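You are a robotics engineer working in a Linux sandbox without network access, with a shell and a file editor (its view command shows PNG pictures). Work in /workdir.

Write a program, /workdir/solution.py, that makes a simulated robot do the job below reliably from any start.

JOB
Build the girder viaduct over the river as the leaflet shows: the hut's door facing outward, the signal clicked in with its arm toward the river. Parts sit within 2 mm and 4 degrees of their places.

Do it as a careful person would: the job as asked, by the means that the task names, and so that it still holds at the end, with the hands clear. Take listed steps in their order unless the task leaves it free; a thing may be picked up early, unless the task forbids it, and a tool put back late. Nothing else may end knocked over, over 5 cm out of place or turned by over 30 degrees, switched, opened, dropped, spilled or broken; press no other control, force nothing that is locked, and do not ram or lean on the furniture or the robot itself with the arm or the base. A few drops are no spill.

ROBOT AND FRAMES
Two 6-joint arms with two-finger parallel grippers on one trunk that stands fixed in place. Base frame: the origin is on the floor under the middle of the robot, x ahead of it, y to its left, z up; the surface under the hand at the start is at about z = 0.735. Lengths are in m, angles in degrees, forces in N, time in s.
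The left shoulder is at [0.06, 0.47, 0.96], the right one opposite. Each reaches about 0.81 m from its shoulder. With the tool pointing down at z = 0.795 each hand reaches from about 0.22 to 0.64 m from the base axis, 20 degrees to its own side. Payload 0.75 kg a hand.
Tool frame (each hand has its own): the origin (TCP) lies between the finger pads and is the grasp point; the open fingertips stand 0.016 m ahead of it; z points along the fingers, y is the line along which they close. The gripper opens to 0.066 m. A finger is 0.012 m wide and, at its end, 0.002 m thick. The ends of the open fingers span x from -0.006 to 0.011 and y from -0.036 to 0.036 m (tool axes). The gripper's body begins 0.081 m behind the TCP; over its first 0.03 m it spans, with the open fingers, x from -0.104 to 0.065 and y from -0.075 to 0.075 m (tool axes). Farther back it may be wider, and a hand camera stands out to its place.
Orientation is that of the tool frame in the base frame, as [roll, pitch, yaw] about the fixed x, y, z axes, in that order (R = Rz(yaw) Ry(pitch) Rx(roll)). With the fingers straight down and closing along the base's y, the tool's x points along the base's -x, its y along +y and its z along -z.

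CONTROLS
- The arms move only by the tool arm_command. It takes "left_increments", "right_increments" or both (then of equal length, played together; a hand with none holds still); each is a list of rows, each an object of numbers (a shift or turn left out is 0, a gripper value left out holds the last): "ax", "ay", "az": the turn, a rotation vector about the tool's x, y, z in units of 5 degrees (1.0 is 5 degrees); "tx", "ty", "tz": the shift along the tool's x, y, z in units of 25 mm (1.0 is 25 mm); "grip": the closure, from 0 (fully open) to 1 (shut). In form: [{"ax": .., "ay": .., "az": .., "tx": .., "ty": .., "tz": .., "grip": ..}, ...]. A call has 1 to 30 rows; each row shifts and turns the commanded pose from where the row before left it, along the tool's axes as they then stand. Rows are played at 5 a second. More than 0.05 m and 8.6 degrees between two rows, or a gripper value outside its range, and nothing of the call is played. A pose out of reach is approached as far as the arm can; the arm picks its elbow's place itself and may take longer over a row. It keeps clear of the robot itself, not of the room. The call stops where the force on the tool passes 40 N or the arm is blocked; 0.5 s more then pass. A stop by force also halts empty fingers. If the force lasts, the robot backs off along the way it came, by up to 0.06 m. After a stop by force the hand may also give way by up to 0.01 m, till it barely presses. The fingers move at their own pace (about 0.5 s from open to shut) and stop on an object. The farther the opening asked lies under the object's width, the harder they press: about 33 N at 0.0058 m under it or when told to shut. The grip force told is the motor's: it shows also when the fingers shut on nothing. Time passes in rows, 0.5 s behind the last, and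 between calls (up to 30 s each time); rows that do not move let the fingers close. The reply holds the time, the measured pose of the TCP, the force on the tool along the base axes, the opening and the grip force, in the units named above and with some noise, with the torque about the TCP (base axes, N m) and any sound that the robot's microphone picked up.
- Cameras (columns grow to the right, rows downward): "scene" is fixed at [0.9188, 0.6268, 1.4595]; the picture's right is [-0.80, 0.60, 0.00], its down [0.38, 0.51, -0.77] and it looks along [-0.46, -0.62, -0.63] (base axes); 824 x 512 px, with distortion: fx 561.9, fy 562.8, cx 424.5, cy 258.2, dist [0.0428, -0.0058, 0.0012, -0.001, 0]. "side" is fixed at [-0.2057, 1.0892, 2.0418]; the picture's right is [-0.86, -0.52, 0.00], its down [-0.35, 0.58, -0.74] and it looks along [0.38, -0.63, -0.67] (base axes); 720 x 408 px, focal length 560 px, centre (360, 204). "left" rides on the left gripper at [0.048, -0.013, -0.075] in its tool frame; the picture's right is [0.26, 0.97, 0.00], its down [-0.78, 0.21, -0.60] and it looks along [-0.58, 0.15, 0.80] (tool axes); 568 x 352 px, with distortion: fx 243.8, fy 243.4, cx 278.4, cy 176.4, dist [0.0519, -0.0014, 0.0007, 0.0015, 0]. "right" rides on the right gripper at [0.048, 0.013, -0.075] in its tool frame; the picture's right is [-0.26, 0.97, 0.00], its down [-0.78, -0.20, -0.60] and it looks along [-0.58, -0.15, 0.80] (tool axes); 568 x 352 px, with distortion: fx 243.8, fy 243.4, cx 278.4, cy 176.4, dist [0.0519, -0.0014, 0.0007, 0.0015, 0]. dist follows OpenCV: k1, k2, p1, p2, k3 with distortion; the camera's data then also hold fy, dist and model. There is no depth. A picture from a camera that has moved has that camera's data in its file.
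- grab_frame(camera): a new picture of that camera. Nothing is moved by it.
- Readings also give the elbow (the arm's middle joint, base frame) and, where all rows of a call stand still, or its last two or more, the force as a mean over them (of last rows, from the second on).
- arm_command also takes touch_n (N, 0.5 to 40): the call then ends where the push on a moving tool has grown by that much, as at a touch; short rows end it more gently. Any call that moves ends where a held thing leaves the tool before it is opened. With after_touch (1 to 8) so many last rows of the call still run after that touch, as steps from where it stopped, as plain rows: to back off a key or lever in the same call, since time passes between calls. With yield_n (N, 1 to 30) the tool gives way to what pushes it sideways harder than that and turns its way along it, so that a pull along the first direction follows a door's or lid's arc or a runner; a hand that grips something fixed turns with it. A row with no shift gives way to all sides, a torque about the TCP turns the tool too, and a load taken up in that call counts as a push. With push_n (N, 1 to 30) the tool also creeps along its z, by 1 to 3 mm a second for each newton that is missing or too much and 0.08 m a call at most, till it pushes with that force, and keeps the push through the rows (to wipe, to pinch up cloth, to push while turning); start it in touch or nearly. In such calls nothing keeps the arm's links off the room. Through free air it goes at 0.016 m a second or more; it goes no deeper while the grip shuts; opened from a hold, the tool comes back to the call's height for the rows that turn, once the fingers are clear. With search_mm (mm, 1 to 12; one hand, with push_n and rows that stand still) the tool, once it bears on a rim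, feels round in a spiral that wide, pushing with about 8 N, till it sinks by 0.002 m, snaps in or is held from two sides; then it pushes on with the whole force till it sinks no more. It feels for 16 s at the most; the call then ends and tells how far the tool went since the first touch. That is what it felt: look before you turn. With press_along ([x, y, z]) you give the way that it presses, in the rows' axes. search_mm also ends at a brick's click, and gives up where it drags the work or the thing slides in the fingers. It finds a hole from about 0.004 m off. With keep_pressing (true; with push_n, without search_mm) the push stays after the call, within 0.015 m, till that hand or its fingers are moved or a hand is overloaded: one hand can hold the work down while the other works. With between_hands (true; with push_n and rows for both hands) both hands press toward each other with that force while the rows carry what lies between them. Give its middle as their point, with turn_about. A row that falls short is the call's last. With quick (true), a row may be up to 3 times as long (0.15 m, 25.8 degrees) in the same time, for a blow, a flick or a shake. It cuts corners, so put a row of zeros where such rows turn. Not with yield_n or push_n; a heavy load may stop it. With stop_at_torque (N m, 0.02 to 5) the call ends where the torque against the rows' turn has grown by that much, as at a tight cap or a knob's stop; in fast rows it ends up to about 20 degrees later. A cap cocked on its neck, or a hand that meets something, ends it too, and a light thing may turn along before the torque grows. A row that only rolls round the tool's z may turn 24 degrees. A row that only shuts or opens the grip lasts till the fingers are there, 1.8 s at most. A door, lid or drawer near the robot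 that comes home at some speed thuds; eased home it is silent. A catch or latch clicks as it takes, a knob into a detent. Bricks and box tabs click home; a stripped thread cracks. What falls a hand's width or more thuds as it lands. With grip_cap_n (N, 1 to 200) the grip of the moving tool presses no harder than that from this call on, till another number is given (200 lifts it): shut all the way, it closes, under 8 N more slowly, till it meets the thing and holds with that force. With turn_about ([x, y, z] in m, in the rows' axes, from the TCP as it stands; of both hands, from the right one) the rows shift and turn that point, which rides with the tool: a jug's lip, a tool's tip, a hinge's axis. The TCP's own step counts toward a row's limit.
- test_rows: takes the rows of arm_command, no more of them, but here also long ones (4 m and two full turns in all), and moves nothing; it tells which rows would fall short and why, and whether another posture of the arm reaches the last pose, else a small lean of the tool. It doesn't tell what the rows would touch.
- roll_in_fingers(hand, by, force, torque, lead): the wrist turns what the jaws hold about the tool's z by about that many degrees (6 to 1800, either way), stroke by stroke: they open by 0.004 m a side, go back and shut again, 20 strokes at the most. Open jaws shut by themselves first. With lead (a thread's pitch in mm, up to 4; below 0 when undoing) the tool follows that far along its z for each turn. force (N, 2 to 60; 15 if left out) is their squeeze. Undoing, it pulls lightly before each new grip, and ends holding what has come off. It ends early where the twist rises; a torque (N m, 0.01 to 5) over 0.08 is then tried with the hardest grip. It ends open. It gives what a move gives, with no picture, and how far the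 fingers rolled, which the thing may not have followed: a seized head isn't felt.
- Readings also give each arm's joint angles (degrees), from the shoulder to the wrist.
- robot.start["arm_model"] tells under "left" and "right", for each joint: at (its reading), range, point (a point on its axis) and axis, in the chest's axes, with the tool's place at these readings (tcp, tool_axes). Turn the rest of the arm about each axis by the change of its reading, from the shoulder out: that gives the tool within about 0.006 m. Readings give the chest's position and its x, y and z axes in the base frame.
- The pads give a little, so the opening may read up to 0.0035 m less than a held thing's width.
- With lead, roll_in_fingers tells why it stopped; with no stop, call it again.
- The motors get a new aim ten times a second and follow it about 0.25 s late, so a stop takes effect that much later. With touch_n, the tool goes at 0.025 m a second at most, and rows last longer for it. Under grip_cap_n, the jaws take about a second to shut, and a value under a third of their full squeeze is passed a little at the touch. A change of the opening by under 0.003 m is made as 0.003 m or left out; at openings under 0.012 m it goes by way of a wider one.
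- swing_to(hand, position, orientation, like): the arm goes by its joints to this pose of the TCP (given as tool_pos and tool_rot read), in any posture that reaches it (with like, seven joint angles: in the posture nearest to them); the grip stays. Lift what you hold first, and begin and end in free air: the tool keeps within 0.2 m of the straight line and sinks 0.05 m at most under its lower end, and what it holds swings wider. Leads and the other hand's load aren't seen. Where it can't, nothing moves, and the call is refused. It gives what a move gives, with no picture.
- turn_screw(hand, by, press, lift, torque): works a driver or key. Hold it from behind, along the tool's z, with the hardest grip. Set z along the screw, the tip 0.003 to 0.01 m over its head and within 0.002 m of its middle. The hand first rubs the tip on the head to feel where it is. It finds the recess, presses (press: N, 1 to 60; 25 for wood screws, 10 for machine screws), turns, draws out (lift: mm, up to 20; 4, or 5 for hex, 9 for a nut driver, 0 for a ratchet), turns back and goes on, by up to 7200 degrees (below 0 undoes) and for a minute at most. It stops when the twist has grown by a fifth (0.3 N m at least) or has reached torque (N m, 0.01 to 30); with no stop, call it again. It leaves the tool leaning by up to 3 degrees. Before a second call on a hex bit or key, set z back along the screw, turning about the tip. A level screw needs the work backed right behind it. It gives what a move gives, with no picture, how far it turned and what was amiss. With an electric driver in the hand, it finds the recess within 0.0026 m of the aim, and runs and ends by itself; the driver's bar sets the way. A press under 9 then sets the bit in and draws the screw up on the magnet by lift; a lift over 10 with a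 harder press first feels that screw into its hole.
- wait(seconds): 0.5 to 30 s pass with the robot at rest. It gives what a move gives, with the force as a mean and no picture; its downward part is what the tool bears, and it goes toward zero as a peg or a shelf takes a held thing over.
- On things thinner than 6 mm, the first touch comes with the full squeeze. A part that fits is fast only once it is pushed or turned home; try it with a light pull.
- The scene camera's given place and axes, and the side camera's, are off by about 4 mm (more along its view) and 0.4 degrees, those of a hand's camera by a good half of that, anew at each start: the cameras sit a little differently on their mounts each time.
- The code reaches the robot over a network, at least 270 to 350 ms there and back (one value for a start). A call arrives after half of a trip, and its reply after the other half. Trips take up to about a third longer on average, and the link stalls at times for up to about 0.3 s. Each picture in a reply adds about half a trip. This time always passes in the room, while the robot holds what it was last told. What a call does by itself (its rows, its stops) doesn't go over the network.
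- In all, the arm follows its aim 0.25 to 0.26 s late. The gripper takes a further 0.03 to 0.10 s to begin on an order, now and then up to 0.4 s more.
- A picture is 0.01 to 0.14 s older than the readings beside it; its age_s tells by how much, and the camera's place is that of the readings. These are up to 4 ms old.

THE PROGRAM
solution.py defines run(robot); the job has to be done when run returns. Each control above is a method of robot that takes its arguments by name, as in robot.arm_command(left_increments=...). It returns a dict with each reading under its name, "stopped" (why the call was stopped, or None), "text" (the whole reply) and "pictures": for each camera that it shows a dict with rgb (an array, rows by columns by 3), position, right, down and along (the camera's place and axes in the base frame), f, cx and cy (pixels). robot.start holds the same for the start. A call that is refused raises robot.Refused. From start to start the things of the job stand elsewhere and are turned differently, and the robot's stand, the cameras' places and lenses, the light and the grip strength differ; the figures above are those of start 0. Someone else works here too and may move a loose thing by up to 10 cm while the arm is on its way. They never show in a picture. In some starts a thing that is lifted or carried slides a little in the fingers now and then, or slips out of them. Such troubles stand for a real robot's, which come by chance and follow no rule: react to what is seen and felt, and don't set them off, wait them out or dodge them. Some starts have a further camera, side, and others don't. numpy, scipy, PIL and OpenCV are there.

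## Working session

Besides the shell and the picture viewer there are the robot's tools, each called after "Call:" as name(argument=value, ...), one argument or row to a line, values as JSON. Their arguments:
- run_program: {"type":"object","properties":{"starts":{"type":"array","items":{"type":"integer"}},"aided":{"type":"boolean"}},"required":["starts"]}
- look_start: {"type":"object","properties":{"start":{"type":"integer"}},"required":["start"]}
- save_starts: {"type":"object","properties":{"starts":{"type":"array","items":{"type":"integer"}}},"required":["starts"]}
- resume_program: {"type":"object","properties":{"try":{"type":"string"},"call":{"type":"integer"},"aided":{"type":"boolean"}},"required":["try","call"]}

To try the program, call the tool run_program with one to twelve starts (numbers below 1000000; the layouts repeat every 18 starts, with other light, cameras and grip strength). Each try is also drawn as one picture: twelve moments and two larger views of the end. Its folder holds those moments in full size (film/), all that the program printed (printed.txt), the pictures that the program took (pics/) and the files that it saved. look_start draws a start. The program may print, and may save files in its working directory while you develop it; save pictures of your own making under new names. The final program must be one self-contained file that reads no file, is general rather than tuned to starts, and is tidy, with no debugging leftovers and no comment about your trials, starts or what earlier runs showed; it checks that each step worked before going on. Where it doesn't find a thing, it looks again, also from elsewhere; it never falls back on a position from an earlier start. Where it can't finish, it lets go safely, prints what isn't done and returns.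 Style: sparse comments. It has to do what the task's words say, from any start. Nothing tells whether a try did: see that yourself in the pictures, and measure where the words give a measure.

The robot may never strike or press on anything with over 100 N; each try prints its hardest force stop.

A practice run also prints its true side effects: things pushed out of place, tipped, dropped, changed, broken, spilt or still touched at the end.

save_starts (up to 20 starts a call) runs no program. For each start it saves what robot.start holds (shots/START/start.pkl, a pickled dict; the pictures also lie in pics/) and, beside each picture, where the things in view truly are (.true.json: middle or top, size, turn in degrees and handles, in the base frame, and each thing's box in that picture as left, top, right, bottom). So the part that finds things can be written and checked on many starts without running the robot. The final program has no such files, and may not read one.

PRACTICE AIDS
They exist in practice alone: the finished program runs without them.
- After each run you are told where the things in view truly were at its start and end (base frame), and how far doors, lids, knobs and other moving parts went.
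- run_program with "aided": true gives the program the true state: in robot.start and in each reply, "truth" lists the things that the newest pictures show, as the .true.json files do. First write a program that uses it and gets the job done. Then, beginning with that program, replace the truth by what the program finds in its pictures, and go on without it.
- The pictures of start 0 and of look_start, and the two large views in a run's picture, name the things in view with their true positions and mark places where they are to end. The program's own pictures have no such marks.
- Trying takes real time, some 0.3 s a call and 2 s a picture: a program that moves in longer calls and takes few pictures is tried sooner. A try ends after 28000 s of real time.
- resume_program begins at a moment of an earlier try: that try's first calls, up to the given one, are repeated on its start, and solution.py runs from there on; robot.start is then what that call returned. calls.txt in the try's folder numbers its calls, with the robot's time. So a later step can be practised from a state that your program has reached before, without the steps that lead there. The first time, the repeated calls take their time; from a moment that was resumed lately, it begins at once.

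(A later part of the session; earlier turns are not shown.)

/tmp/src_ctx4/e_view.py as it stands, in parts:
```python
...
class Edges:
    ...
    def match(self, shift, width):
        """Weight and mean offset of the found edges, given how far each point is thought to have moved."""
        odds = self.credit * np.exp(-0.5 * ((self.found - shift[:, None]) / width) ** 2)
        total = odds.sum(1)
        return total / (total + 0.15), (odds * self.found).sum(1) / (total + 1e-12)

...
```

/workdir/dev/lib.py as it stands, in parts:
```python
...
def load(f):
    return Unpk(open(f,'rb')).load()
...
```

```bash
cd /workdir; cat > dev/sum.sh <<'EOF'
#!/bin/bash
grep -E "PLAN|IN |TROUBLE|STOP|search|gone|misfit|end, MB|Error|click" runs/$1/log.txt | cut -c1-${2:-170}
EOF
chmod +x dev/sum.sh; dev/sum.sh 019_start8 | cut -c1-150
```

```text
  39   134  112 search None 0.7 missing ['long girder', 'short girder'] [('long girder', 0.66), ('short girder', 0.68)]
  39   134  118 search None 0.62 missing [] []
  39   134  119 PLAN 0 tall pier l w28 c[0, 0, 65] > lean 0 tilt 20 lee 16 gap 7 cost 0.3
  48   172  139 PLAN 0 tall pier l w27 c[0, 0, 67] > lean 0 tilt 21 lee 16 gap 7 cost 0.1
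 135   308  266 TROUBLE the tall pier does not go in
 135   308  266 PLAN 0 tall pier l w27 c[0, -1, 67] > lean 0 tilt 23 lee 17 gap 7 cost 7.1
 151   329  286 IN tall pier after 2
 155   335  293    misfit 0.3 -1.3 0.4 -1.3 -0.5 -0.1
 155   335  294 PLAN 1 low pier l w28 c[0, 0, 49] > r w20 c[0, -11, 18] > lean 0 tilt 50 lee 27 gap 7 cost 13.2
 165   357  309 PLAN 1 low pier l w27 c[0, 0, 48] > r w20 c[0, -11, 18] > lean 0 tilt 50 lee 27 gap 7 cost 12.6
 181   404  348 PLAN 1 low pier r w22 c[-1, -12, 19] > lean 0 tilt 52 lee 27 gap 7 cost 1.8
 241   497  445 IN low pier after 9
 245   503  452    misfit -0.5 -0.0 -0.3 -0.4 0.1 0.5
 245   503  458 PLAN 2 abutment r w52 c[-6, 0, 56] > lean 0 tilt 50 lee 7 gap 7 cost 4.0
 255   535  591 PLAN 2 abutment r w52 c[-5, 0, 56] > lean 0 tilt 50 lee 7 gap 7 cost 2.1
 277   574  636 IN abutment after 3
 281   580  643    misfit 0.3 0.1 0.7 0.0 0.1 -0.0
 281   580  643 PLAN 3 abutment r w26 c[-6, 0, 56] > lean 0 tilt 0 lee 30 gap 7 cost 0.2
 292   610  666 PLAN 3 abutment r w25 c[-6, 0, 57] > lean 0 tilt 0 lee 31 gap 7 cost 0.0
 301   625  681 IN abutment after 1
 305   631  688    misfit 0.0 0.1 0.7 -0.2 0.1 0.1
 305   631  689 PLAN 4 long girder r w8 c[0, 0, 11] > lean 0 tilt 10 lee 16 gap 7 cost 0.0
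 314   651  705 PLAN 4 long girder r w7 c[1, 0, 11] > lean 0 tilt 10 lee 15 gap 7 cost 0.1
 375   755  814 IN long girder after 9
 379   762  821    misfit -0.2 0.5 0.2 0.2 -0.3 -0.2
 379   762  821 PLAN 5 long girder r w8 c[0, 0, 11] > lean 0 tilt 10 lee 23 gap 7 cost 0.7
 388   778  834 PLAN 5 long girder r w7 c[-1, 0, 9] > lean 0 tilt 10 lee 22 gap 7 cost 0.7
 422   835  900 IN long girder after 4
 426   841  908    misfit -0.5 0.6 0.1 0.0 -0.1 0.2
 426   841  909 PLAN 6 short girder l w8 c[11, 0, 11] > lean 0 tilt 30 lee 27 gap 7 cost 3.5
 438   872  942 PLAN 6 short girder l w7 c[11, 0, 11] > lean 0 tilt 29 lee 26 gap 7 cost 0.8
 458   904  990 IN short girder after 2
 462   911 1002    misfit 0.1 -0.1 0.5 0.2 -0.0 -0.0
 462   911 1002 PLAN 7 short girder l w8 c[0, 0, 11] > lean 0 tilt 10 lee 22 gap 7 cost 0.7
 472   937 1030 PLAN 7 short girder l w7 c[0, 0, 10] > lean 0 tilt 9 lee 21 gap 7 cost 0.7
 496   980 1094 IN short girder after 2
 500   986 1106    misfit 0.2 0.5 0.2 0.2 0.9 0.3
 500   986 1106 PLAN 8 short girder r w8 c[0, 0, 11] > lean 0 tilt 10 lee 32 gap 7 cost 0.7
 512  1016 1138 PLAN 8 short girder r w7 c[-1, 0, 11] > lean 0 tilt 11 lee 33 gap 7 cost 0.0
 536  1058 1216 IN short girder after 2
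 540  1064 1228    misfit 0.0 0.1 0.1 -0.1 0.0 -0.1
 540  1064 1228 PLAN 9 short girder r w8 c[0, 0, 11] > lean 0 tilt 0 lee 32 gap 7 cost 0.7
 550  1088 1256 PLAN 9 short girder r w7 c[1, 0, 10] > lean 0 tilt 2 lee 32 gap 7 cost 0.7
 564  1116 1299 IN short girder after 1
 568  1123 1312    misfit 0.7 0.5 0.1 0.1 -0.1 -0.0
 568  1123 1312 PLAN 10 long deck l w44 c[0, 0, 6] > lean 0 tilt 30 lee 13 gap 7 cost 2.4
 579  1151 1343 PLAN 10 long deck l w43 c[1, 0, 5] > lean 0 tilt 30 lee 13 gap 7 cost 0.3
 589  1177 1380 IN long deck after 1
 593  1183 1393    misfit 0.1 0.8 -0.2 -0.3 -0.4 0.1
 593  1183 1393 PLAN 11 short deck r w44 c[0, 0, 6] > lean 0 tilt 30 lee 12 gap 7 cost 1.5
 605  1216 1426 PLAN 11 short deck r w43 c[-1, 0, 6] > lean 0 tilt 30 lee 12 gap 7 cost 0.4
 618  1238 1461 IN short deck after 1
 622  1245 1473    misfit -0.5 0.2 0.0 -0.2 0.4 -0.2
 622  1245 1473 PLAN 12 short deck r w44 c[0, 0, 6] > lean 0 tilt 0 lee 31 gap 7 cost 0.0
 632  1270 1502 PLAN 12 short deck r w43 c[2, 0, 5] > lean 0 tilt 1 lee 31 gap 7 cost 0.0
 655  1305 1577 IN short deck after 2
 659  1312 1591    misfit -0.8 -0.3 0.1 -0.3 0.4 -0.3
 659  1312 1592 PLAN 13 hut l w30 c[0, 0, 21] > lean 0 tilt 30 lee 26 gap 7 cost 0.4
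 669  1338 1618 PLAN 13 hut l w30 c[0, 0, 19] > lean 0 tilt 30 lee 25 gap 7 cost 1.0
 680  1366 1662 IN hut after 1
 684  1372 1674    misfit 0.0 -0.2 0.4 -0.3 0.2 0.0
 684  1372 1674 PLAN 14 signal r w4 c[0, 0, 82] > lean 0 tilt 50 lee 36 gap 7 cost 9.9
 696  1411 1715 PLAN 14 signal r w3 c[-1, 0, 83] > lean 0 tilt 48 lee 36 gap 7 cost 0.6
 794  1574 1992 TROUBLE the signal does not go in
 794  1574 1992 PLAN 14 signal r w3 c[-2, 0, 87] > lean 0 tilt 94 lee 18 gap 7 cost 3.3
 881  1700 2185 TROUBLE the signal does not go in
 881  1700 2185 PLAN 14 signal r w3 c[-3, 0, 88] > lean 0 tilt 97 lee 17 gap 7 cost 10.3
 926  1766 2292 STOP right clock: 1765.5
 927  1766 2294    click 10 2.0 5.3 0.9 3.4 -0.3 -0.2
 928  1769 2305 STOP right clock: 1769.3
 929  1769 2308    click 20 2.9 10.2 -0.1 6.8 -1.2 -0.9
 930  1773 2318 STOP right clock: 1773.1
 931  1773 2320    click 30 3.7 14.7 -8.1 9.2 -1.5 -0.7
 932  1773 2323 IN signal after 7
 935  1779 2334 STOP right clock: 1778.8
 935  1779 2334 TROUBLE the right arm stopped: stopped in row 3 (right hand): the force on the tool passed its limit at 40 N (the readings are from af
 935  1779 2334 PLAN 14 signal r w14 c[0, 0, 14] > lean 0 tilt 30 lee 13 gap 7 cost 1.4
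 935  1779 2336 TROUBLE no free way for the right arm
 935  1779 2336 PLAN 14 signal r w14 c[0, 0, 13] > lean 0 tilt 30 lee 13 gap 7 cost 1.5
 935  1779 2337 TROUBLE no free way for the right arm
 935  1779 2337 PLAN 14 signal r w14 c[0, 0, 13] > lean 0 tilt 50 lee 19 gap 7 cost 3.0
 935  1779 2339 TROUBLE no free way for the right arm
 935  1779 2339 PLAN 14 signal r w4 c[0, 0, 82] > lean 0 tilt 0 lee 44 gap 7 cost 3.2
 935  1779 2340 TROUBLE no free way for the right arm
 935  1779 2341 end, MB 520
```

View /workdir/runs/019_start8/film.png

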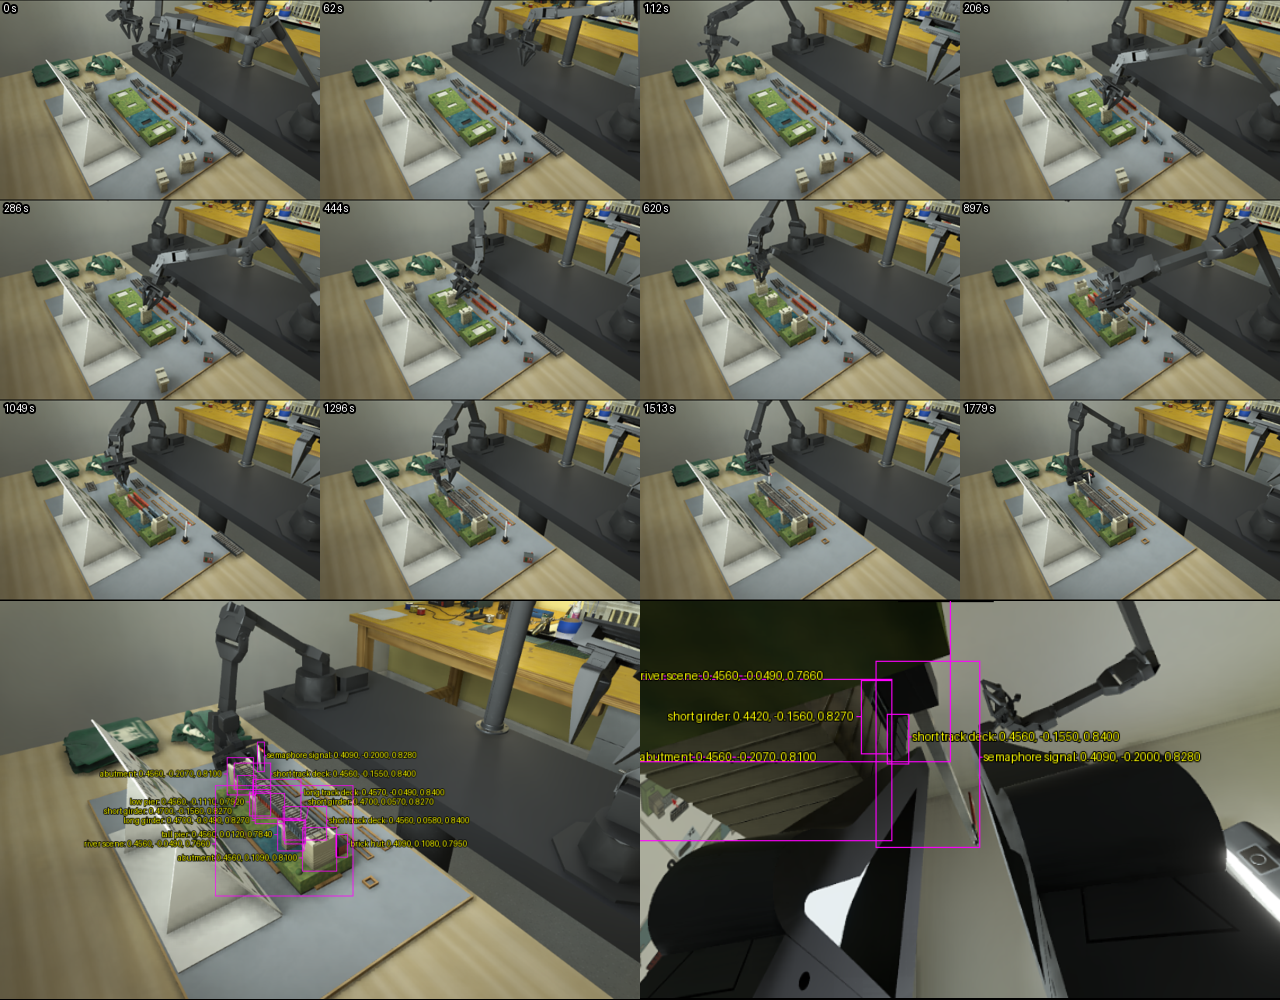

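```bash
cd /workdir && cat > dev/pecks.py <<'EOF'
import sys,re
f,a,b=sys.argv[1],int(sys.argv[2]),int(sys.argv[3])
line=''
for l in open(f'/workdir/runs/{f}/log.txt'):
    w=l.split()
    if not w or not w[0].isdigit() or not a<=int(w[0])<=b: continue
    if w[3]=='top': line+=' T['+' '.join(w[4:])+']'
    elif re.match(r'^-?[\d.]+$',w[3]):
        if float(w[3])<9: line+=' %s[%s]'%(w[3],' '.join(w[4:7] if float(w[3])>3 else w[4:]))
        if float(w[3])==2.5: print(w[0],line); line=''
    elif w[3]=='look': line+=' L'+re.sub(r'^.*? ([\d.]+|None) moved',r'\1',' '.join(w[6:])).replace(' ',',')[:40]
    else: print(w[0],line,' '.join(w[3:])[:150]); line=''
EOF
python dev/pecks.py 019_start8 40 155
```

```text
46  L0.75,1.5,0.5,0.0,-0.4,1.5,-0.6 shut 27.3 28.0 [ 0.4 0.2 -1.6]
48  L0.72,-0.8,-0.6,-0.1,0.4,-0.8,0.1 PLAN 0 tall pier l w27 c[0, 0, 67] > lean 0 tilt 21 lee 16 gap 7 cost 0.1
56  L0.76,-2.8,0.6,-1.1,-0.7,-2.8,0.1 T[0.4 -3.4 17.8 -0.3 -0.3 0.0] 8.5[-0.6 1.2 7.9] 2.5[0.0 0.9 6.8 -0.2 -0.3 0.2]
62  L0.74,0.3,0.0,0.2,0.0,0.4,-0.1 T[1.8 -3.3 16.1 -0.2 -0.8 -0.1] 8.5[0.2 -0.3 11.3] 2.5[2.2 -2.9 10.8 -0.4 -0.9 -0.1]
68  L0.75,0.0,0.0,0.0,-0.0,0.0,-0.0 T[1.5 -3.5 20.1 -0.4 -0.6 0.0] 8.5[0.1 0.2 10.2] 2.5[1.5 -0.9 5.4 -0.3 -0.6 0.0]
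74  L0.74,-0.1,0.0,-0.0,-0.0,-0.1,-0.0 T[1.0 -3.0 18.7 -0.4 -0.2 -0.1] 8.5[-0.5 -0.5 10.0] 2.5[0.2 -0.9 5.7 -0.4 -0.4 0.0]
80  L0.75,0.1,0.1,0.0,-0.0,0.1,-0.0 T[1.4 -2.6 19.2 -0.4 -0.5 0.2] 8.5[-0.5 0.1 9.4] 2.5[0.6 -1.1 5.3 -0.5 -0.8 0.4]
86  L0.74,-0.1,0.1,-0.0,-0.1,-0.1,-0.0 T[1.2 -1.8 18.6 -0.3 -0.3 -0.0] 8.5[-0.5 0.8 6.5] 2.5[-0.1 0.6 6.6 0.0 -0.5 0.1]
92  L0.75,0.0,-0.0,-0.0,0.0,0.0,0.0 T[0.8 -2.5 18.1 -0.2 -0.3 0.0] 8.5[-1.0 0.1 8.4] 2.5[0.6 -0.8 5.7 -0.4 -0.6 0.0]
98  L0.75,-0.1,-0.0,-0.1,0.0,-0.1,-0.0 T[0.5 -2.0 17.9 -0.2 -0.1 -0.1] 8.5[-0.2 -0.1 9.4] 2.5[1.0 -1.1 5.4 -0.5 -0.6 0.1]
104  L0.75,-0.1,0.0,-0.0,0.0,-0.1,-0.0 T[0.1 -1.9 18.5 -0.2 -0.1 -0.1] 8.5[0.7 -0.1 9.7] 2.5[1.9 -0.6 5.8 -0.5 -0.4 0.1]
110  L0.75,0.1,-0.0,-0.0,-0.0,0.0,-0.0 T[-0.2 -0.8 17.3 0.1 -0.2 0.0] 8.5[-0.7 -0.0 7.6] 2.5[0.6 -1.6 5.3 -0.4 -0.8 -0.0]
116  L0.74,0.1,-0.1,0.0,0.1,0.1,0.0 T[1.2 -2.6 19.9 -0.4 -0.5 -0.0] 8.5[0.1 -0.3 9.4] 2.5[0.4 -0.5 4.9 -0.3 -0.7 -0.0]
122  L0.75,0.1,0.2,0.0,-0.1,0.1,-0.0 T[0.4 -3.0 19.8 -0.6 -0.3 -0.2] 8.5[-0.4 0.1 9.0] 2.5[0.7 -0.9 5.7 -0.5 -0.5 -0.1]
128  L0.75,-0.1,-0.0,-0.1,0.0,-0.1,0.0 T[0.2 -1.9 18.7 -0.2 -0.3 0.1] 8.5[-0.1 -0.5 9.7] 2.5[0.9 -1.2 5.1 -0.6 -0.7 0.2]
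134  L0.75,0.2,0.0,0.1,0.0,0.2,-0.0 T[-0.4 -1.9 18.3 -0.3 -0.4 0.1] 8.5[0.6 1.0 7.7] 2.5[1.6 0.2 5.5 -0.4 -0.8 0.3]
135  TROUBLE the tall pier does not go in
135  PLAN 0 tall pier l w27 c[0, -1, 67] > lean 0 tilt 23 lee 17 gap 7 cost 7.1
143  L0.75,-0.1,0.1,-0.0,-0.1,-0.1,-0.0 T[3.3 -4.9 26.4 -0.9 -1.1 -0.2] T[-2.4 0.7 15.1 0.8 0.3 0.0] 8.5[-0.2 -0.3 6.4] 2.5[1.0 -0.9 6.0 0.2 -0.3 -0.0]
149  L0.75,-0.1,0.1,-0.0,-0.1,-0.1,-0.1 T[-1.0 -3.4 18.6 -0.2 0.1 0.1] 8.5[-1.5 0.6 7.7] 2.5[-1.3 -1.3 4.3 0.1 0.2 0.1]
151  -1[-0.3 -1.6 0.4 0.1 0.2 -0.1] L0.75,-1.3,-0.3,-0.7,0.2,-1.3,0.1 proud 1.02 -1.2 -1.0 0.3 0.3 1.6 -0.2
151  IN tall pier after 2
155  L0.74,-1.3,0.2,-0.8,-0.4,-1.3,-0.1 misfit 0.3 -1.3 0.4 -1.3 -0.5 -0.1
155  dumped s1
155  PLAN 1 low pier l w28 c[0, 0, 49] > r w20 c[0, -11, 18] > lean 0 tilt 50 lee 27 gap 7 cost 13.2
```

```bash
cd /workdir && dev/sum.sh 019_start4 | cut -c1-200; dev/sum.sh 019_start3 | grep -v PLAN | cut -c1-120
```

```text
  39   138  110 search None 0.7 missing ['hut', 'signal'] [('signal', 0.69)]
  39   138  117 search None 0.62 missing [] []
  39   138  118 PLAN 0 tall pier l w28 c[0, 0, 65] > lean 0 tilt 10 lee 22 gap 7 cost 0.2
  48   178  139 PLAN 0 tall pier l w28 c[0, 1, 65] > lean 0 tilt 10 lee 21 gap 7 cost 0.0
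 127   300  252 IN tall pier after 13
 131   306  258    misfit 0.3 -0.5 -0.2 -0.8 -0.2 0.3
 131   306  259 PLAN 1 low pier l w28 c[0, 0, 49] > lean 0 tilt 40 lee 10 gap 7 cost 1.7
 141   330  273 PLAN 1 low pier l w27 c[1, 0, 53] > lean 0 tilt 42 lee 11 gap 7 cost 0.8
 152   357  295 IN low pier after 1
 156   364  302    misfit 0.0 1.0 -0.6 1.0 0.1 0.2
 156   364  309 PLAN 2 abutment r w38 c[0, 15, 30] > l w26 c[-6, 0, 56] > lean 0 tilt 40 lee 14 gap 7 cost 12.2
 168   404  335 PLAN 2 abutment r w37 c[0, 14, 29] > l w26 c[-6, 0, 56] > lean 0 tilt 40 lee 14 gap 7 cost 12.1
 184   450  372 PLAN 2 abutment l w25 c[-6, 2, 55] > lean 0 tilt 40 lee 13 gap 7 cost 0.8
 206   491  408 IN abutment after 3
 210   497  415    misfit -0.3 0.0 0.1 0.4 -0.0 0.3
 210   497  415 PLAN 3 abutment r w26 c[-6, 0, 56] > lean 0 tilt 0 lee 17 gap 7 cost 0.2
 221   525  433 PLAN 3 abutment r w25 c[-6, 0, 56] > lean 0 tilt 1 lee 17 gap 7 cost 0.0
 231   548  456 IN abutment after 1
 235   555  463    misfit 0.0 1.0 1.0 0.3 -0.1 -0.1
 235   555  464 PLAN 4 long girder l w8 c[0, 0, 11] > lean 0 tilt 20 lee 12 gap 7 cost 1.2
 247   588  486 PLAN 4 long girder l w7 c[-2, -1, 11] > lean 0 tilt 20 lee 10 gap 7 cost 0.7
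 262   613  511 IN long girder after 2
 266   620  521    misfit -0.5 3.6 0.1 -1.0 -0.1 0.7
 266   620  521 TROUBLE the long girder does not sit right
 266   620  522 PLAN 4 long girder l w8 c[0, 0, 11] > lean 0 tilt 30 lee 17 gap 7 cost 0.3
 275   638  538 TROUBLE the fingers did not shut on the long girder
 275   638  539 PLAN 4 long girder l w8 c[12, 0, 11] > lean 0 tilt 30 lee 18 gap 7 cost 0.5
 284   654  557 TROUBLE the fingers did not shut on the long girder
 284   654  557 PLAN 4 long girder l w8 c[0, 0, 11] > lean 0 tilt 20 lee 13 gap 7 cost 0.5
 287   666  566 TROUBLE the long girder is not where it was
 302   724  608 search [524.9  46.6 813.2] 0.7 missing ['long girder'] []
 302   724  610 search [524.9  46.6 813.2] 0.62 missing ['long girder'] []
 302   724  610 PLAN 4 long girder l w8 c[0, 0, 11] > lean 0 tilt 20 lee 13 gap 7 cost 0.4
 314   763  635 PLAN 4 long girder l w7 c[0, 0, 11] > lean 0 tilt 20 lee 15 gap 7 cost 0.1
 345   828  716 IN long girder after 4
 348   834  721 STOP left clock: 833.8
 348   834  721 TROUBLE the left arm stopped: out of reach
 348   834  722 PLAN 4 long girder l w8 c[0, 0, 11] > lean 0 tilt 30 lee 17 gap 7 cost 0.2
 348   834  725 TROUBLE no free way for the left arm
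 348   834  725 PLAN 4 long girder l w8 c[12, 0, 11] > lean 0 tilt 30 lee 18 gap 7 cost 0.5
 348   834  727 TROUBLE no free way for the left arm
 348   834  728 PLAN 4 long girder l w8 c[0, 0, 11] > lean 0 tilt 20 lee 13 gap 7 cost 0.5
 348   834  729 TROUBLE no free way for the left arm
 348   834  730 end, MB 509
  41   146  115 search None 0.7 missing ['hut', 'signal'] [('signal', 0.69)]
  41   146  122 search None 0.62 missing ['hut'] [('hut', 0.53)]
  50   202  155 search None 0.56 missing [] []
  72   266  199 IN tall pier after 1
  76   272  205    misfit -0.7 0.7 -0.1 0.9 0.4 0.1
  94   305  236 IN low pier after 1
  98   312  242    misfit -0.0 0.1 0.2 0.3 0.2 0.3
 141   431  339 IN abutment after 2
 145   437  346    misfit -0.3 -0.3 0.3 0.2 0.1 0.1
 165   479  380 IN abutment after 1
 169   485  386    misfit -0.1 0.2 0.5 0.1 0.3 -0.2
 269   649  571 IN long girder after 11
 273   655  579    misfit 0.3 -0.1 0.5 0.2 0.2 -0.1
 291   685  610 IN long girder after 1
 295   691  619    misfit -0.3 0.3 0.4 0.1 0.0 -0.0
 329   751  675 IN short girder after 2
 333   757  682    misfit -0.7 0.5 0.5 0.4 0.2 0.0
 389   850  777 IN short girder after 4
 393   857  786    misfit 0.5 0.3 0.2 0.1 -0.0 -0.3
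 463   977  904 IN short girder after 6
 467   983  913    misfit -0.6 0.3 0.4 0.6 -0.9 0.2
 501  1050 1003 IN short girder after 2
 505  1057 1015    misfit -0.1 0.3 0.4 0.3 0.2 -0.2
 538  1123 1104 IN long deck after 3
 542  1129 1116    misfit 0.8 -0.1 -0.2 -0.2 -0.0 -0.1
 592  1240 1285 IN short deck after 2
 596  1246 1300    misfit 1.0 0.9 0.3 -0.1 -0.0 0.4
 729  1460 1632 IN short deck after 12
 733  1466 1646    misfit 0.4 0.8 0.2 -0.5 0.2 0.0
 761  1525 1721 IN hut after 2
 765  1531 1733    misfit -0.0 -0.1 0.6 0.4 -0.0 -0.7
 850  1670 1969 STOP left clock: 1670.2
 850  1670 1969 TROUBLE the left arm stopped: out of reach
 933  1794 2162 TROUBLE the signal does not go in
1049  2014 2509 TROUBLE the signal does not go in
1058  2029 2534 STOP left clock: 2028.6
1059  2029 2536    click 10 1.9 -5.9 -2.1 -0.5 -0.4 0.8
1060  2032 2547 STOP left clock: 2032.4
1061  2032 2549    click 20 2.5 -7.7 -5.6 1.6 0.1 0.9
1062  2036 2560 STOP left clock: 2036.3
1063  2036 2562    click 30 5.4 -13.8 -38.1 1.6 -4.2 0.2
1064  2036 2569 IN signal after 1
1065  2040 2577 STOP left clock: 2039.8
1065  2040 2577 TROUBLE the left arm stopped: stopped in row 2 (left hand): the force on the tool passed its limit at 50
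1065  2040 2577 TROUBLE no free way for the left arm
1065  2040 2578 TROUBLE no free way for the left arm
1065  2040 2581 TROUBLE no free way for the left arm
1065  2040 2584 TROUBLE no free way for the left arm
1065  2040 2586 end, MB 510
```

```bash
cd /workdir && ls runs/019_start8/o*.jpg | head -30 | xargs -n1 basename | tr '\n' ' '; cat dev/mont.py; cat > dev/ov.py <<'EOF'
import sys,cv2,numpy as np
# ov.py run x0,y0,x1,y1 scale cols n...
d=sys.argv[1]; x0,y0,x1,y1=map(int,sys.argv[2].split(',')); s=float(sys.argv[3]); cols=int(sys.argv[4]); ims=[]
for n in sys.argv[5:]:
    im=cv2.imread('/workdir/runs/%s/o%04d.jpg'%(d,int(n)))[y0:y1,x0:x1]; im=cv2.resize(im,None,fx=s,fy=s,interpolation=cv2.INTER_AREA if s<1 else cv2.INTER_CUBIC)
    cv2.putText(im,n,(4,16),0,.55,(0,255,255),1); ims.append(im)
while len(ims)%cols: ims.append(0*ims[0])
cv2.imwrite('/tmp/v.png',np.vstack([np.hstack(ims[i:i+cols]) for i in range(0,len(ims),cols)]))
EOF
python dev/ov.py 019_start8 330,100,830,560 1.1 2 48 50 151 155
```

```text
o0041.jpg o0048.jpg o0051.jpg o0058.jpg o0064.jpg o0070.jpg o0076.jpg o0082.jpg o0088.jpg o0094.jpg o0100.jpg o0106.jpg o0112.jpg o0118.jpg o0124.jpg o0130.jpg o0137.jpg o0145.jpg o0151.jpg o0155.jpg o0158.jpg o0165.jpg o0168.jpg o0171.jpg o0179.jpg o0183.jpg o0190.jpg o0197.jpg o0204.jpg o0211.jpg import sys,glob
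from PIL import Image
def mont(files,out,cols=3,scale=1.0,rot=True,crop=None):
    ims=[Image.open(f).convert('RGB') if isinstance(f,str) else Image.fromarray(f) for f in files]
    if crop: ims=[i.crop(crop) for i in ims]
    if rot: ims=[i.rotate(180) for i in ims]
    w,h=int(max(i.size[0] for i in ims)*scale),int(max(i.size[1] for i in ims)*scale)
    W=Image.new('RGB',(w*cols,h*((len(ims)+cols-1)//cols)))
    for k,i in enumerate(ims): W.paste(i.resize((int(i.size[0]*scale),int(i.size[1]*scale)),Image.LANCZOS),((k%cols)*w,(k//cols)*h))
    W.save(out)[ WARN:0@0.025] global loadsave.cpp:275 findDecoder imread_('/workdir/runs/019_start8/o0050.jpg'): can't open/read file: check file path/integrity
Traceback (most recent call last):
  File "/workdir/dev/ov.py", line 5, in <module>
    im=cv2.imread('/workdir/runs/%s/o%04d.jpg'%(d,int(n)))[y0:y1,x0:x1]; im=cv2.resize(im,None,fx=s,fy=s,interpolation=cv2.INTER_AREA if s<1 else cv2.INTER_CUBIC)
       ~~~~~~~~~~~~~~~~~~~~~~~~~~~~~~~~~~~~~~~~~~~~~~~~~~~^^^^^^^^^^^^^
TypeError: 'NoneType' object is not subscriptable
```

View /tmp/v.png

```text
The path /tmp/v.png does not exist. Please provide a valid path.
```

```bash
cd /workdir && python dev/ov.py 019_start8 330,100,830,560 1.1 2 48 51 151 155
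```

```text
(no output)
```

View /tmp/v.png

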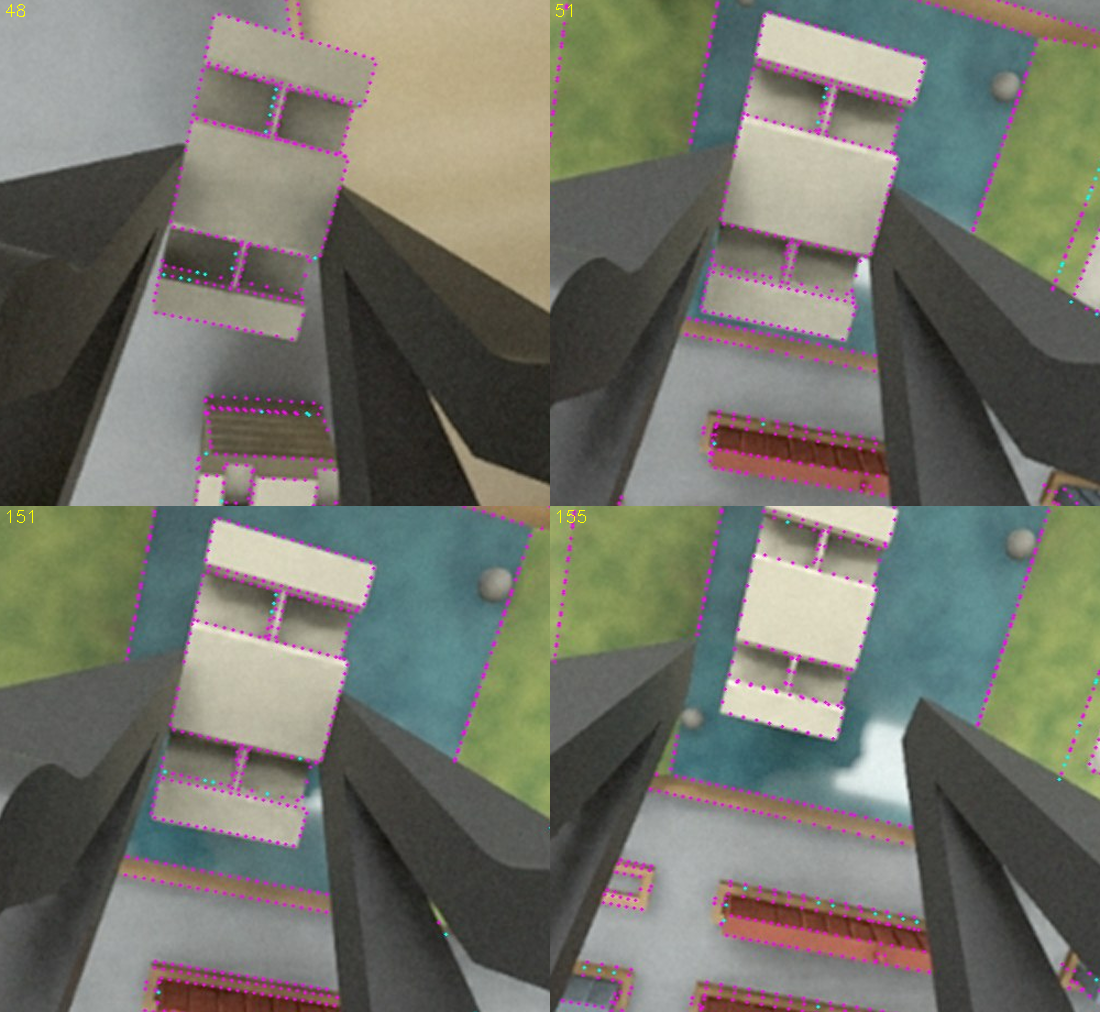

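```bash
cd /workdir && awk '$1>=240 && $1<=348' runs/019_start4/log.txt | cut -c1-200 | grep -v -E "^ +[0-9]+ +[0-9]+ +[0-9]+ +(14.5|11.5) " | cut -c1-4,17-; ls runs/019_start4/o02[4-9]*.jpg runs/019_start4/o03*.jpg | xargs -n1 basename | tr '\n' ' '; python - <<'EOF'
import pickle
st,t=pickle.load(open('/workdir/runs/019_start4/tape.pkl','rb'))
print(t[-1][2]['text']); print(t[-1][1])
EOF
```

```text
 240look left 0.73 long girder 0.63 moved 0.5 -0.4 -0.0 -0.1 0.3 -0.2 
 245shut 6.7 8 [-1.1  0.8 -0.1]
 247look left 0.73 long girder 0.7 moved 0.6 -0.4 -0.8 -1.2 0.1 -0.4 
 247PLAN 4 long girder l w7 c[-2, -1, 11] > lean 0 tilt 20 lee 10 gap 7 cost 0.7
 249look left 0.76 long girder 0.74 moved -0.5 -0.2 -0.2 0.4 0.6 -0.1 
 250   top 1.5 1.3 18.6 -0.1 -0.1 0.1
 253       8.5 -0.6 0.3 7.9 -0.1 -0.1 0.0
 254       2.5 0.2 -0.1 6.5 -0.2 -0.2 -0.0
 256look left 0.77 long girder 0.74 moved 0.1 0.0 0.0 -0.1 -0.1 -0.1 
 256   top 2.1 1.0 18.8 -0.3 -0.2 0.0
 259       8.5 -0.9 0.4 8.8 0.1 0.1 -0.1
 260       2.5 -0.5 0.2 2.5 0.2 0.2 0.1
 261       -1 1.0 -2.0 1.9 -0.0 0.0 0.0
 262look left 0.78 long girder 0.73 moved 0.7 0.2 -0.1 -0.6 -0.4 0.3 [('low pier', 0.47)]
 262   proud 2.8 1.5 -1.7 2.1 -0.6 -0.7 -0.1
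 262IN long girder after 2
 266look left 0.75 long girder 0.44 moved 1.0 2.9 -0.1 0.7 -0.0 -1.0 [('long girder', 0.44)]
 266   misfit -0.5 3.6 0.1 -1.0 -0.1 0.7
 266TROUBLE the long girder does not sit right
 266PLAN 4 long girder l w8 c[0, 0, 11] > lean 0 tilt 30 lee 17 gap 7 cost 0.3
 268look left 0.74 long girder 0.43 moved 1.1 0.1 0.9 -0.1 -0.2 -0.4 [('long girder', 0.43)]
 273shut 0.0 8 [-2.7  1.5 -4.6]
 275TROUBLE the fingers did not shut on the long girder
 275PLAN 4 long girder l w8 c[12, 0, 11] > lean 0 tilt 30 lee 18 gap 7 cost 0.5
 277look left 0.73 long girder 0.55 moved -1.1 -5.8 3.0 -0.5 -1.2 2.2 [('tall pier', 0.42)]
 282shut 0.0 8 [-6.   2.1 -4.9]
 284TROUBLE the fingers did not shut on the long girder
 284PLAN 4 long girder l w8 c[0, 0, 11] > lean 0 tilt 20 lee 13 gap 7 cost 0.5
 287look left 0.77 long girder 0.36 moved -0.6 -0.6 0.3 -0.0 -0.1 -0.0 [('long girder', 0.36)]
 287TROUBLE the long girder is not where it was
 302search [524.9  46.6 813.2] 0.7 missing ['long girder'] []
 302search [524.9  46.6 813.2] 0.62 missing ['long girder'] []
 302PLAN 4 long girder l w8 c[0, 0, 11] > lean 0 tilt 20 lee 13 gap 7 cost 0.4
 307look left 0.78 long girder 0.75 moved -0.6 -0.3 0.2 -0.1 -0.0 -0.1 
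 312shut 6.7 8 [ 0.1 -0.1  0.1]
 314look left 0.78 long girder 0.76 moved 0.5 0.1 0.1 -1.9 -0.2 -1.0 
 314PLAN 4 long girder l w7 c[0, 0, 11] > lean 0 tilt 20 lee 15 gap 7 cost 0.1
 316look left 0.78 long girder 0.67 moved 0.2 0.4 -0.2 -1.1 0.1 -0.5 
 317   top -1.3 -5.2 20.8 -0.5 -0.1 0.4
 318   top -0.9 -1.4 19.0 0.4 -0.1 -0.2
 321       8.5 1.9 -0.4 7.5 -0.5 -0.4 0.8
 322       2.5 1.6 0.5 2.8 -0.6 -0.3 1.2
 323       -1 1.4 1.8 -1.3 -0.6 -0.3 1.4
 324   rethought long girder 0.55 0.65
 324look left 0.73 long girder 0.65 moved 3.4 0.4 -2.8 -2.1 15.5 -0.3 [('tall pier', 0.43), ('low pier', 0.46)]
 324   proud 19.77 0.3 -1.0 2.8 -16.0 1.8 0.1
 326   rethought tall pier 0.3 0.72
 326   rethought long girder 0.59 0.69
 326look left 0.77 long girder 0.69 moved 0.1 0.6 2.3 -0.6 2.3 -0.3 
 326   top -2.0 -3.8 15.2 -2.5 0.9 -0.1
 327   top -2.8 1.3 18.2 0.3 -0.0 -0.1
 331   rethought low pier 0.24 0.74
 331   rethought long girder 0.6 0.66
 331look left 0.64 long girder 0.66 moved 0.3 -0.9 -0.3 2.4 3.0 -0.2 
 331   top -1.9 0.7 20.2 -2.8 -2.5 -0.1
 332   top -13.1 8.5 11.6 0.1 0.0 -0.4
 333   top -13.8 10.2 6.9 0.1 0.4 0.2
 336       8.5 -11.6 10.4 18.4 -0.3 -0.1 0.1
 338look left 0.74 long girder 0.63 moved -0.3 -0.0 -0.3 0.0 1.8 0.2 
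 338   top -13.7 8.9 19.8 -2.1 -0.1 0.0
 339   top -16.8 14.1 11.6 -0.0 0.2 0.2
 342       8.5 -13.9 12.9 6.0 -0.3 -0.1 0.0
 343       2.5 -12.7 12.4 1.8 -0.4 -0.2 0.0
 344       -1 -12.2 13.9 -5.5 -0.1 0.1 0.1
 345look left 0.77 long girder 0.67 moved 0.8 -0.2 0.1 0.5 -0.8 0.2 
 345   proud -4.62 -11.9 11.8 -5.2 0.5 -0.5 -0.1
 345IN long girder after 4
 348STOP left clock: 833.8
 348TROUBLE the left arm stopped: out of reach
 348PLAN 4 long girder l w8 c[0, 0, 11] > lean 0 tilt 30 lee 17 gap 7 cost 0.2
 348TROUBLE no free way for the left arm
 348PLAN 4 long girder l w8 c[12, 0, 11] > lean 0 tilt 30 lee 18 gap 7 cost 0.5
 348TROUBLE no free way for the left arm
 348PLAN 4 long girder l w8 c[0, 0, 11] > lean 0 tilt 20 lee 13 gap 7 cost 0.5
 348TROUBLE no free way for the left arm
 348Traceback (most recent call last):
 348end, MB 509
o0240.jpg o0247.jpg o0249.jpg o0256.jpg o0262.jpg o0266.jpg o0268.jpg o0277.jpg o0287.jpg o0307.jpg o0314.jpg o0316.jpg o0324.jpg o0326.jpg o0331.jpg o0338.jpg o0345.jpg clock: 833.8
left_tool_pos: [0.5032, 0.0719, 0.8303]
left_tool_rot: [-177.0, 5.8, -90.0]
left_contact_force: [-4.1, 3.1, 1.7]
left_torque: [-0.17, -0.09, -0.05]
left_width: 0.0217
left_grip_force: 0.0
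left_joint angles: [44.0, 71.0, 0.0, 13.8, -6.3, 97.0, 133.2]
left_elbow: [0.2779, 0.2589, 1.002]
left hand out of reach, approached as far as the arm can: row 4 (row 4: joint 2 at its end (1 is at the shoulder); short by 0.013 m and 1.0 degrees)
right_tool_pos: [0.3564, -0.4742, 1.1589]
right_tool_rot: [177.9, 26.1, 178.8]
right_contact_force: [1.1, 0.2, 0.8]
right_torque: [-0.02, -0.03, 0.0]
right_width: 0.014
right_grip_force: 0.0
right_joint angles: [-2.6, -26.3, 0.0, 100.3, 2.7, 80.1, -1.7]
right_elbow: [-0.0201, -0.4659, 1.255]
left joints allow a turn about the tool's z of: [300.0, -40.0]
chest position: [0.0001, -0.0001, 0.96]
chest axes: [[1.0, 0.0, 0.0], [0.0, 1.0, 0.0], [0.0, 0.0, 1.0]]
{'left_increments': [{'tx': -0.09184946302981416, 'ty': 0.13755447828606976, 'tz': 0.6179168785971411, 'ax': -0.21909008077296577, 'ay': -0.2677777742556492, 'az': 0.09168827169284612}, {'tx': 0.017247108732024116, 'ty': 0.024167490756192365, 'tz': -0.12928423669053074, 'ax': 0.014463064496096129, 'ay': -0.01312713430733064, 'az': 0.02725520983659881}, {'tx': -0.031183400813233675, 'ty': 0.007104604475580345, 'tz': -0.18842907077959295, 'ax': 0.01245940628880208, 'ay': -0.014064465637826238, 'az': -0.009212721172039072}, {'tx': -0.021099577602594764, 'ty': -0.04169676131072038, 'tz': -0.5216157730588372, 'ax': 0.10739059218310387, 'ay': 0.08880201679069682, 'az': -0.019660316778159354}, {'tx': -0.023667165368935913, 'ty': -0.03386625476334757, 'tz': -0.534878354890065, 'ax': 0.10309113399422706, 'ay': 0.09342381686315986, 'az': -0.01912858155876903}, {'tx': -0.03084440894861018, 'ty': 0.024074073567417146, 'tz': -0.22839174369598594, 'ax': -0.0005613274422137116, 'ay': 0.000532448694401539, 'az': -0.0031563380639044645}, {'tx': -0.026163388064144328, 'ty': 0.020766144972421897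, 'tz': -0.18543827488137993, 'ax': -0.00047198629377153534, 'ay': 0.0004495071959201199, 'az': -0.0025626468457271992}, {'tx': -0.01756464356738434, 'ty': 0.014101084224769238, 'tz': -0.12065795753295959, 'ax': -0.000314958365141134, 'ay': 0.0003007980694113928, 'az': -0.0016673820099974517}, {'tx': -0.006189481808069104, 'ty': 0.00499765124523492, 'tz': -0.041832301316911756, 'ax': -0.00011064750694230572, 'ay': 0.00010582387906398555, 'az': -0.0005780766096567277}]}
```

```bash
cd /workdir && python dev/ov.py 019_start4 330,0,830,560 1.0 3 256 262 266 268 277 287
```

```text
(no output)
```

View /tmp/v.png

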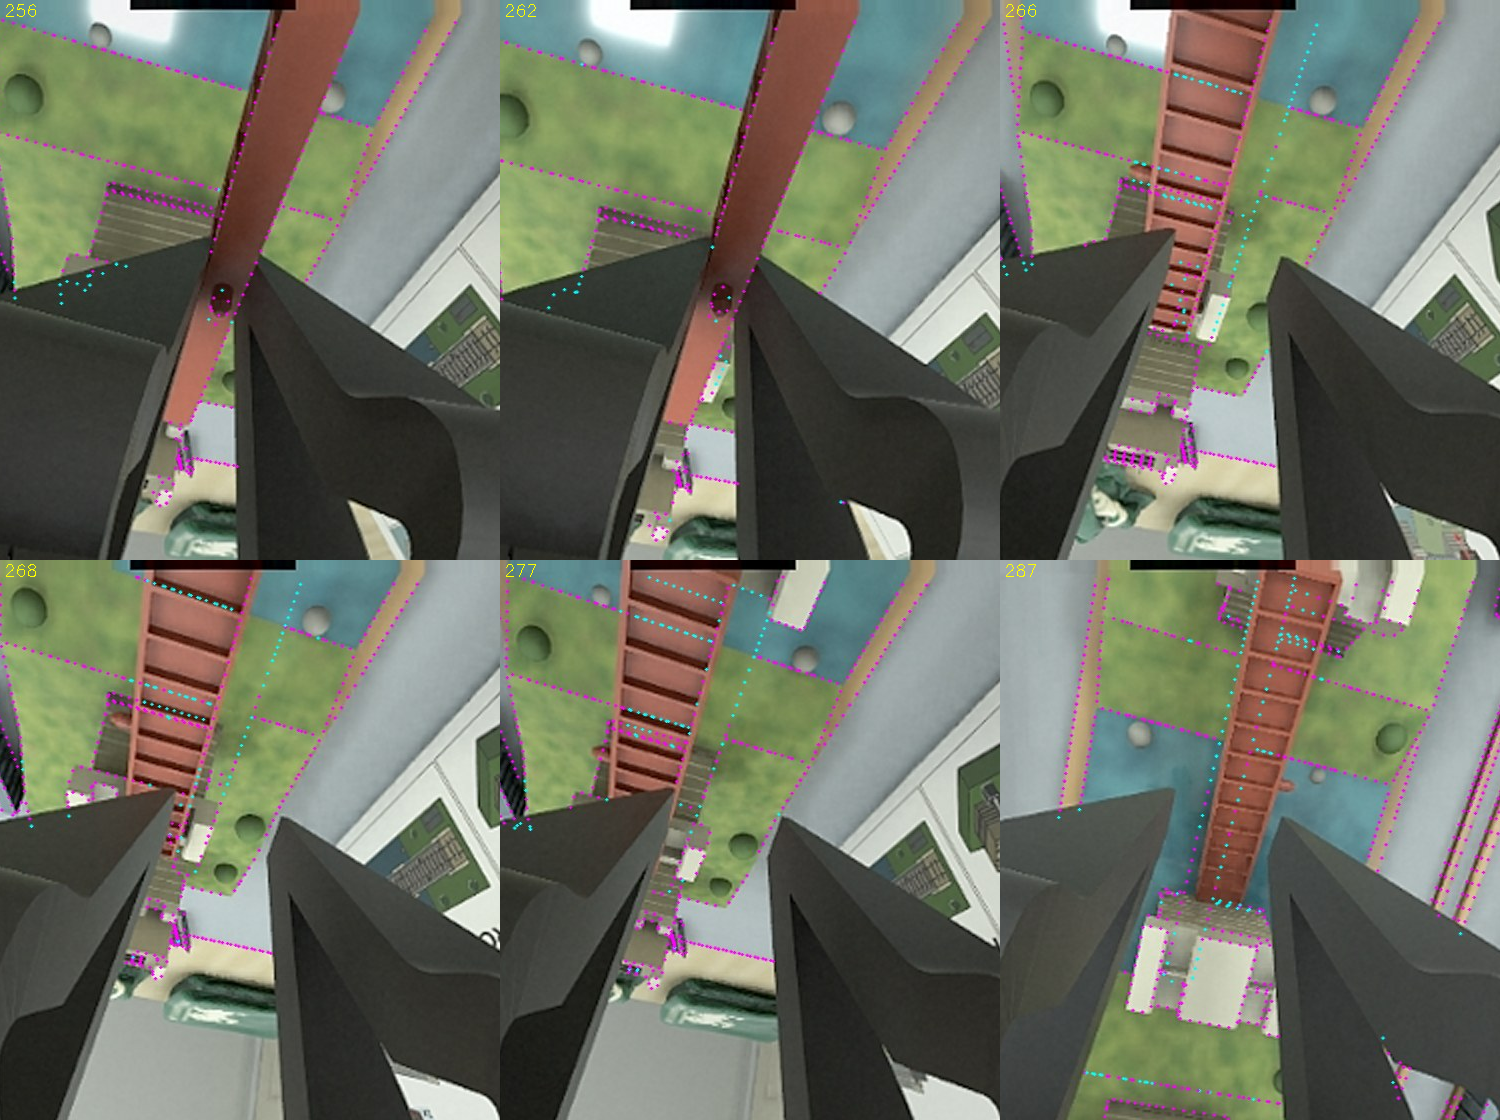

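```bash
cd /workdir && cat > dev/tape.py <<'EOF'
import pickle,sys,numpy as np
from scipy.spatial.transform import Rotation as Ro
np.set_printoptions(suppress=True,precision=1,linewidth=200)
st,T=pickle.load(open('/workdir/runs/%s/tape.pkl'%sys.argv[1],'rb'))
for i in range(int(sys.argv[2]),int(sys.argv[3])+1):
    n,k,r=T[i-1]
    if n!='arm_command': print(i,n,k); continue
    h=[x for x in k if 'incr' in x][0][:-11]; rows=k[h+'_increments']; R=Ro.from_euler('xyz',r[h+'_tool_rot'],degrees=True).as_matrix()
    d=sum(R@np.array([w['tx'],w['ty'],w['tz']])*25 for w in rows)
    print(i,h[0],len(rows),'cmd',d,'pos',np.array(r[h+'_tool_pos'])*1000,'q',np.array(r[h+'_joint angles'])[[0,1,3,4,5,6]],'F',np.array(r[h+'_contact_force']),'w %.1f'%(r[h+'_width']*1000),[l[:200] for l in r['text'].split('\n') if not l.startswith(('left_','right_','chest','clock','left joints','right joints'))] or '')
EOF
python dev/tape.py 019_start4 250 273
```

```text
250 l 9 cmd [ -1.6   1.3 -11.4] pos [520.1  52.  856.4] q [ 37.2  57.   38.4  16.4  74.2 -56.7] F [-9.6  7.3  0.5] w 6.7 
251 l 2 cmd [-0.9 -0.2 -4.1] pos [520.9  51.7 854.7] q [ 37.2  57.1  38.6  16.4  73.8 -56.9] F [ 1.6 -2.2  2.8] w 6.7 
252 l 2 cmd [-2.1 -0.5 -5.4] pos [518.1  50.9 846.1] q [ 37.5  57.1  40.3  16.5  72.4 -57.2] F [ 3.8 -2.9  2. ] w 6.7 
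253 l 1 cmd [ 0.4 -0.3  0.2] pos [517.9  50.9 845.7] q [ 37.5  57.1  40.3  16.5  72.4 -57.2] F [-6.7  4.2  1.6] w 6.7 
254 l 2 cmd [ 0.6 -0.4 -5.4] pos [518.6  50.5 844.3] q [ 37.5  57.2  40.3  16.6  72.1 -57.4] F [-1.3  1.3  2.9] w 6.7 
255 l 10 cmd [ 1.8  1.5 14.7] pos [520.2  52.2 856.5] q [ 37.2  57.2  38.1  16.3  74.5 -56.9] F [-4.9  3.2  2.7] w 6.7 
256 grab_frame {'camera': 'left'}
257 l 2 cmd [-1.  -0.4 -4.2] pos [518.9  52.2 849.4] q [ 37.3  57.1  39.4  16.3  73.3 -57.1] F [ 3.3 -2.8  1.5] w 6.7 
258 l 1 cmd [-0.1 -1.1 -0.1] pos [518.4  51.8 849.3] q [ 37.4  57.2  39.4  16.3  73.4 -57.1] F [-13.3  11.2  -0.1] w 6.7 
259 l 1 cmd [ 0.2 -1.1 -3. ] pos [517.7  50.9 846.7] q [ 37.5  57.5  39.2  16.3  73.4 -57.1] F [-14.6  12.5  -0.2] w 6.7 
260 l 2 cmd [ 0.7 -0.5 -6.3] pos [518.1  50.7 840.4] q [ 37.5  58.3  38.8  16.3  73.2 -57.1] F [-15.7  11.4   1.4] w 6.7 
261 l 2 cmd [ 0.4 -0.3 -3.5] pos [519.5  48.6 839.7] q [ 37.6  58.9  37.9  16.3  73.2 -57. ] F [-13.1  10.1   3.1] w 6.7 
262 grab_frame {'camera': 'left'}
263 l 2 cmd [2.6 0.2 9.2] pos [520.7  47.2 845.5] q [ 37.6  59.   36.6  16.4  74.1 -56.9] F [-15.4  12.7   0.4] w 6.7 
264 l 1 cmd [0. 0. 0.] pos [520.8  47.2 845.6] q [ 37.6  59.   36.5  16.4  74.1 -56.9] F [-7.   5.5 -0.8] w 21.7 
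265 l 9 cmd [ 2.5 13.4 44.8] pos [520.1  61.  872.5] q [ 36.6  55.6  37.8  16.2  77.3 -57.1] F [ 10.9 -10.2  -3.8] w 21.7 
266 grab_frame {'camera': 'left'}
267 l 4 cmd [ 1.8  9.3 -4.1] pos [523.5  71.5 871.3] q [ 32.8  48.1  55.5  28.   63.2 -67. ] F [ 17.6 -10.8  -2.3] w 21.7 
268 grab_frame {'camera': 'left'}
269 l 8 cmd [ -2.4  -6.8 -26.7] pos [522.6  66.3 861.3] q [ 33.4  49.4  55.   27.8  62.2 -66.1] F [-9.   5.8  2. ] w 21.7 
270 l 4 cmd [ -0.4  -4.1 -13. ] pos [523.   62.3 847.9] q [ 33.7  50.9  54.7  28.   61.  -66. ] F [-8.5  6.6  1.7] w 21.7 
271 l 3 cmd [-1.6 -4.6 -6.3] pos [521.7  57.6 842.9] q [ 34.2  51.7  54.2  28.1  60.5 -65.9] F [-12.1   8.5   3.7] w 21.7 
272 l 2 cmd [-0.6 -2.7 -5.5] pos [522.6  55.  842.7] q [ 34.3  51.8  54.1  28.4  59.8 -65.9] F [-10.1   8.2   5.8] w 22.0 
273 l 1 cmd [0. 0. 0.] pos [522.8  53.5 843.6] q [ 34.4  51.9  53.8  28.4  59.9 -65.9] F [-12.2   9.2   4.8] w 0.0 
```

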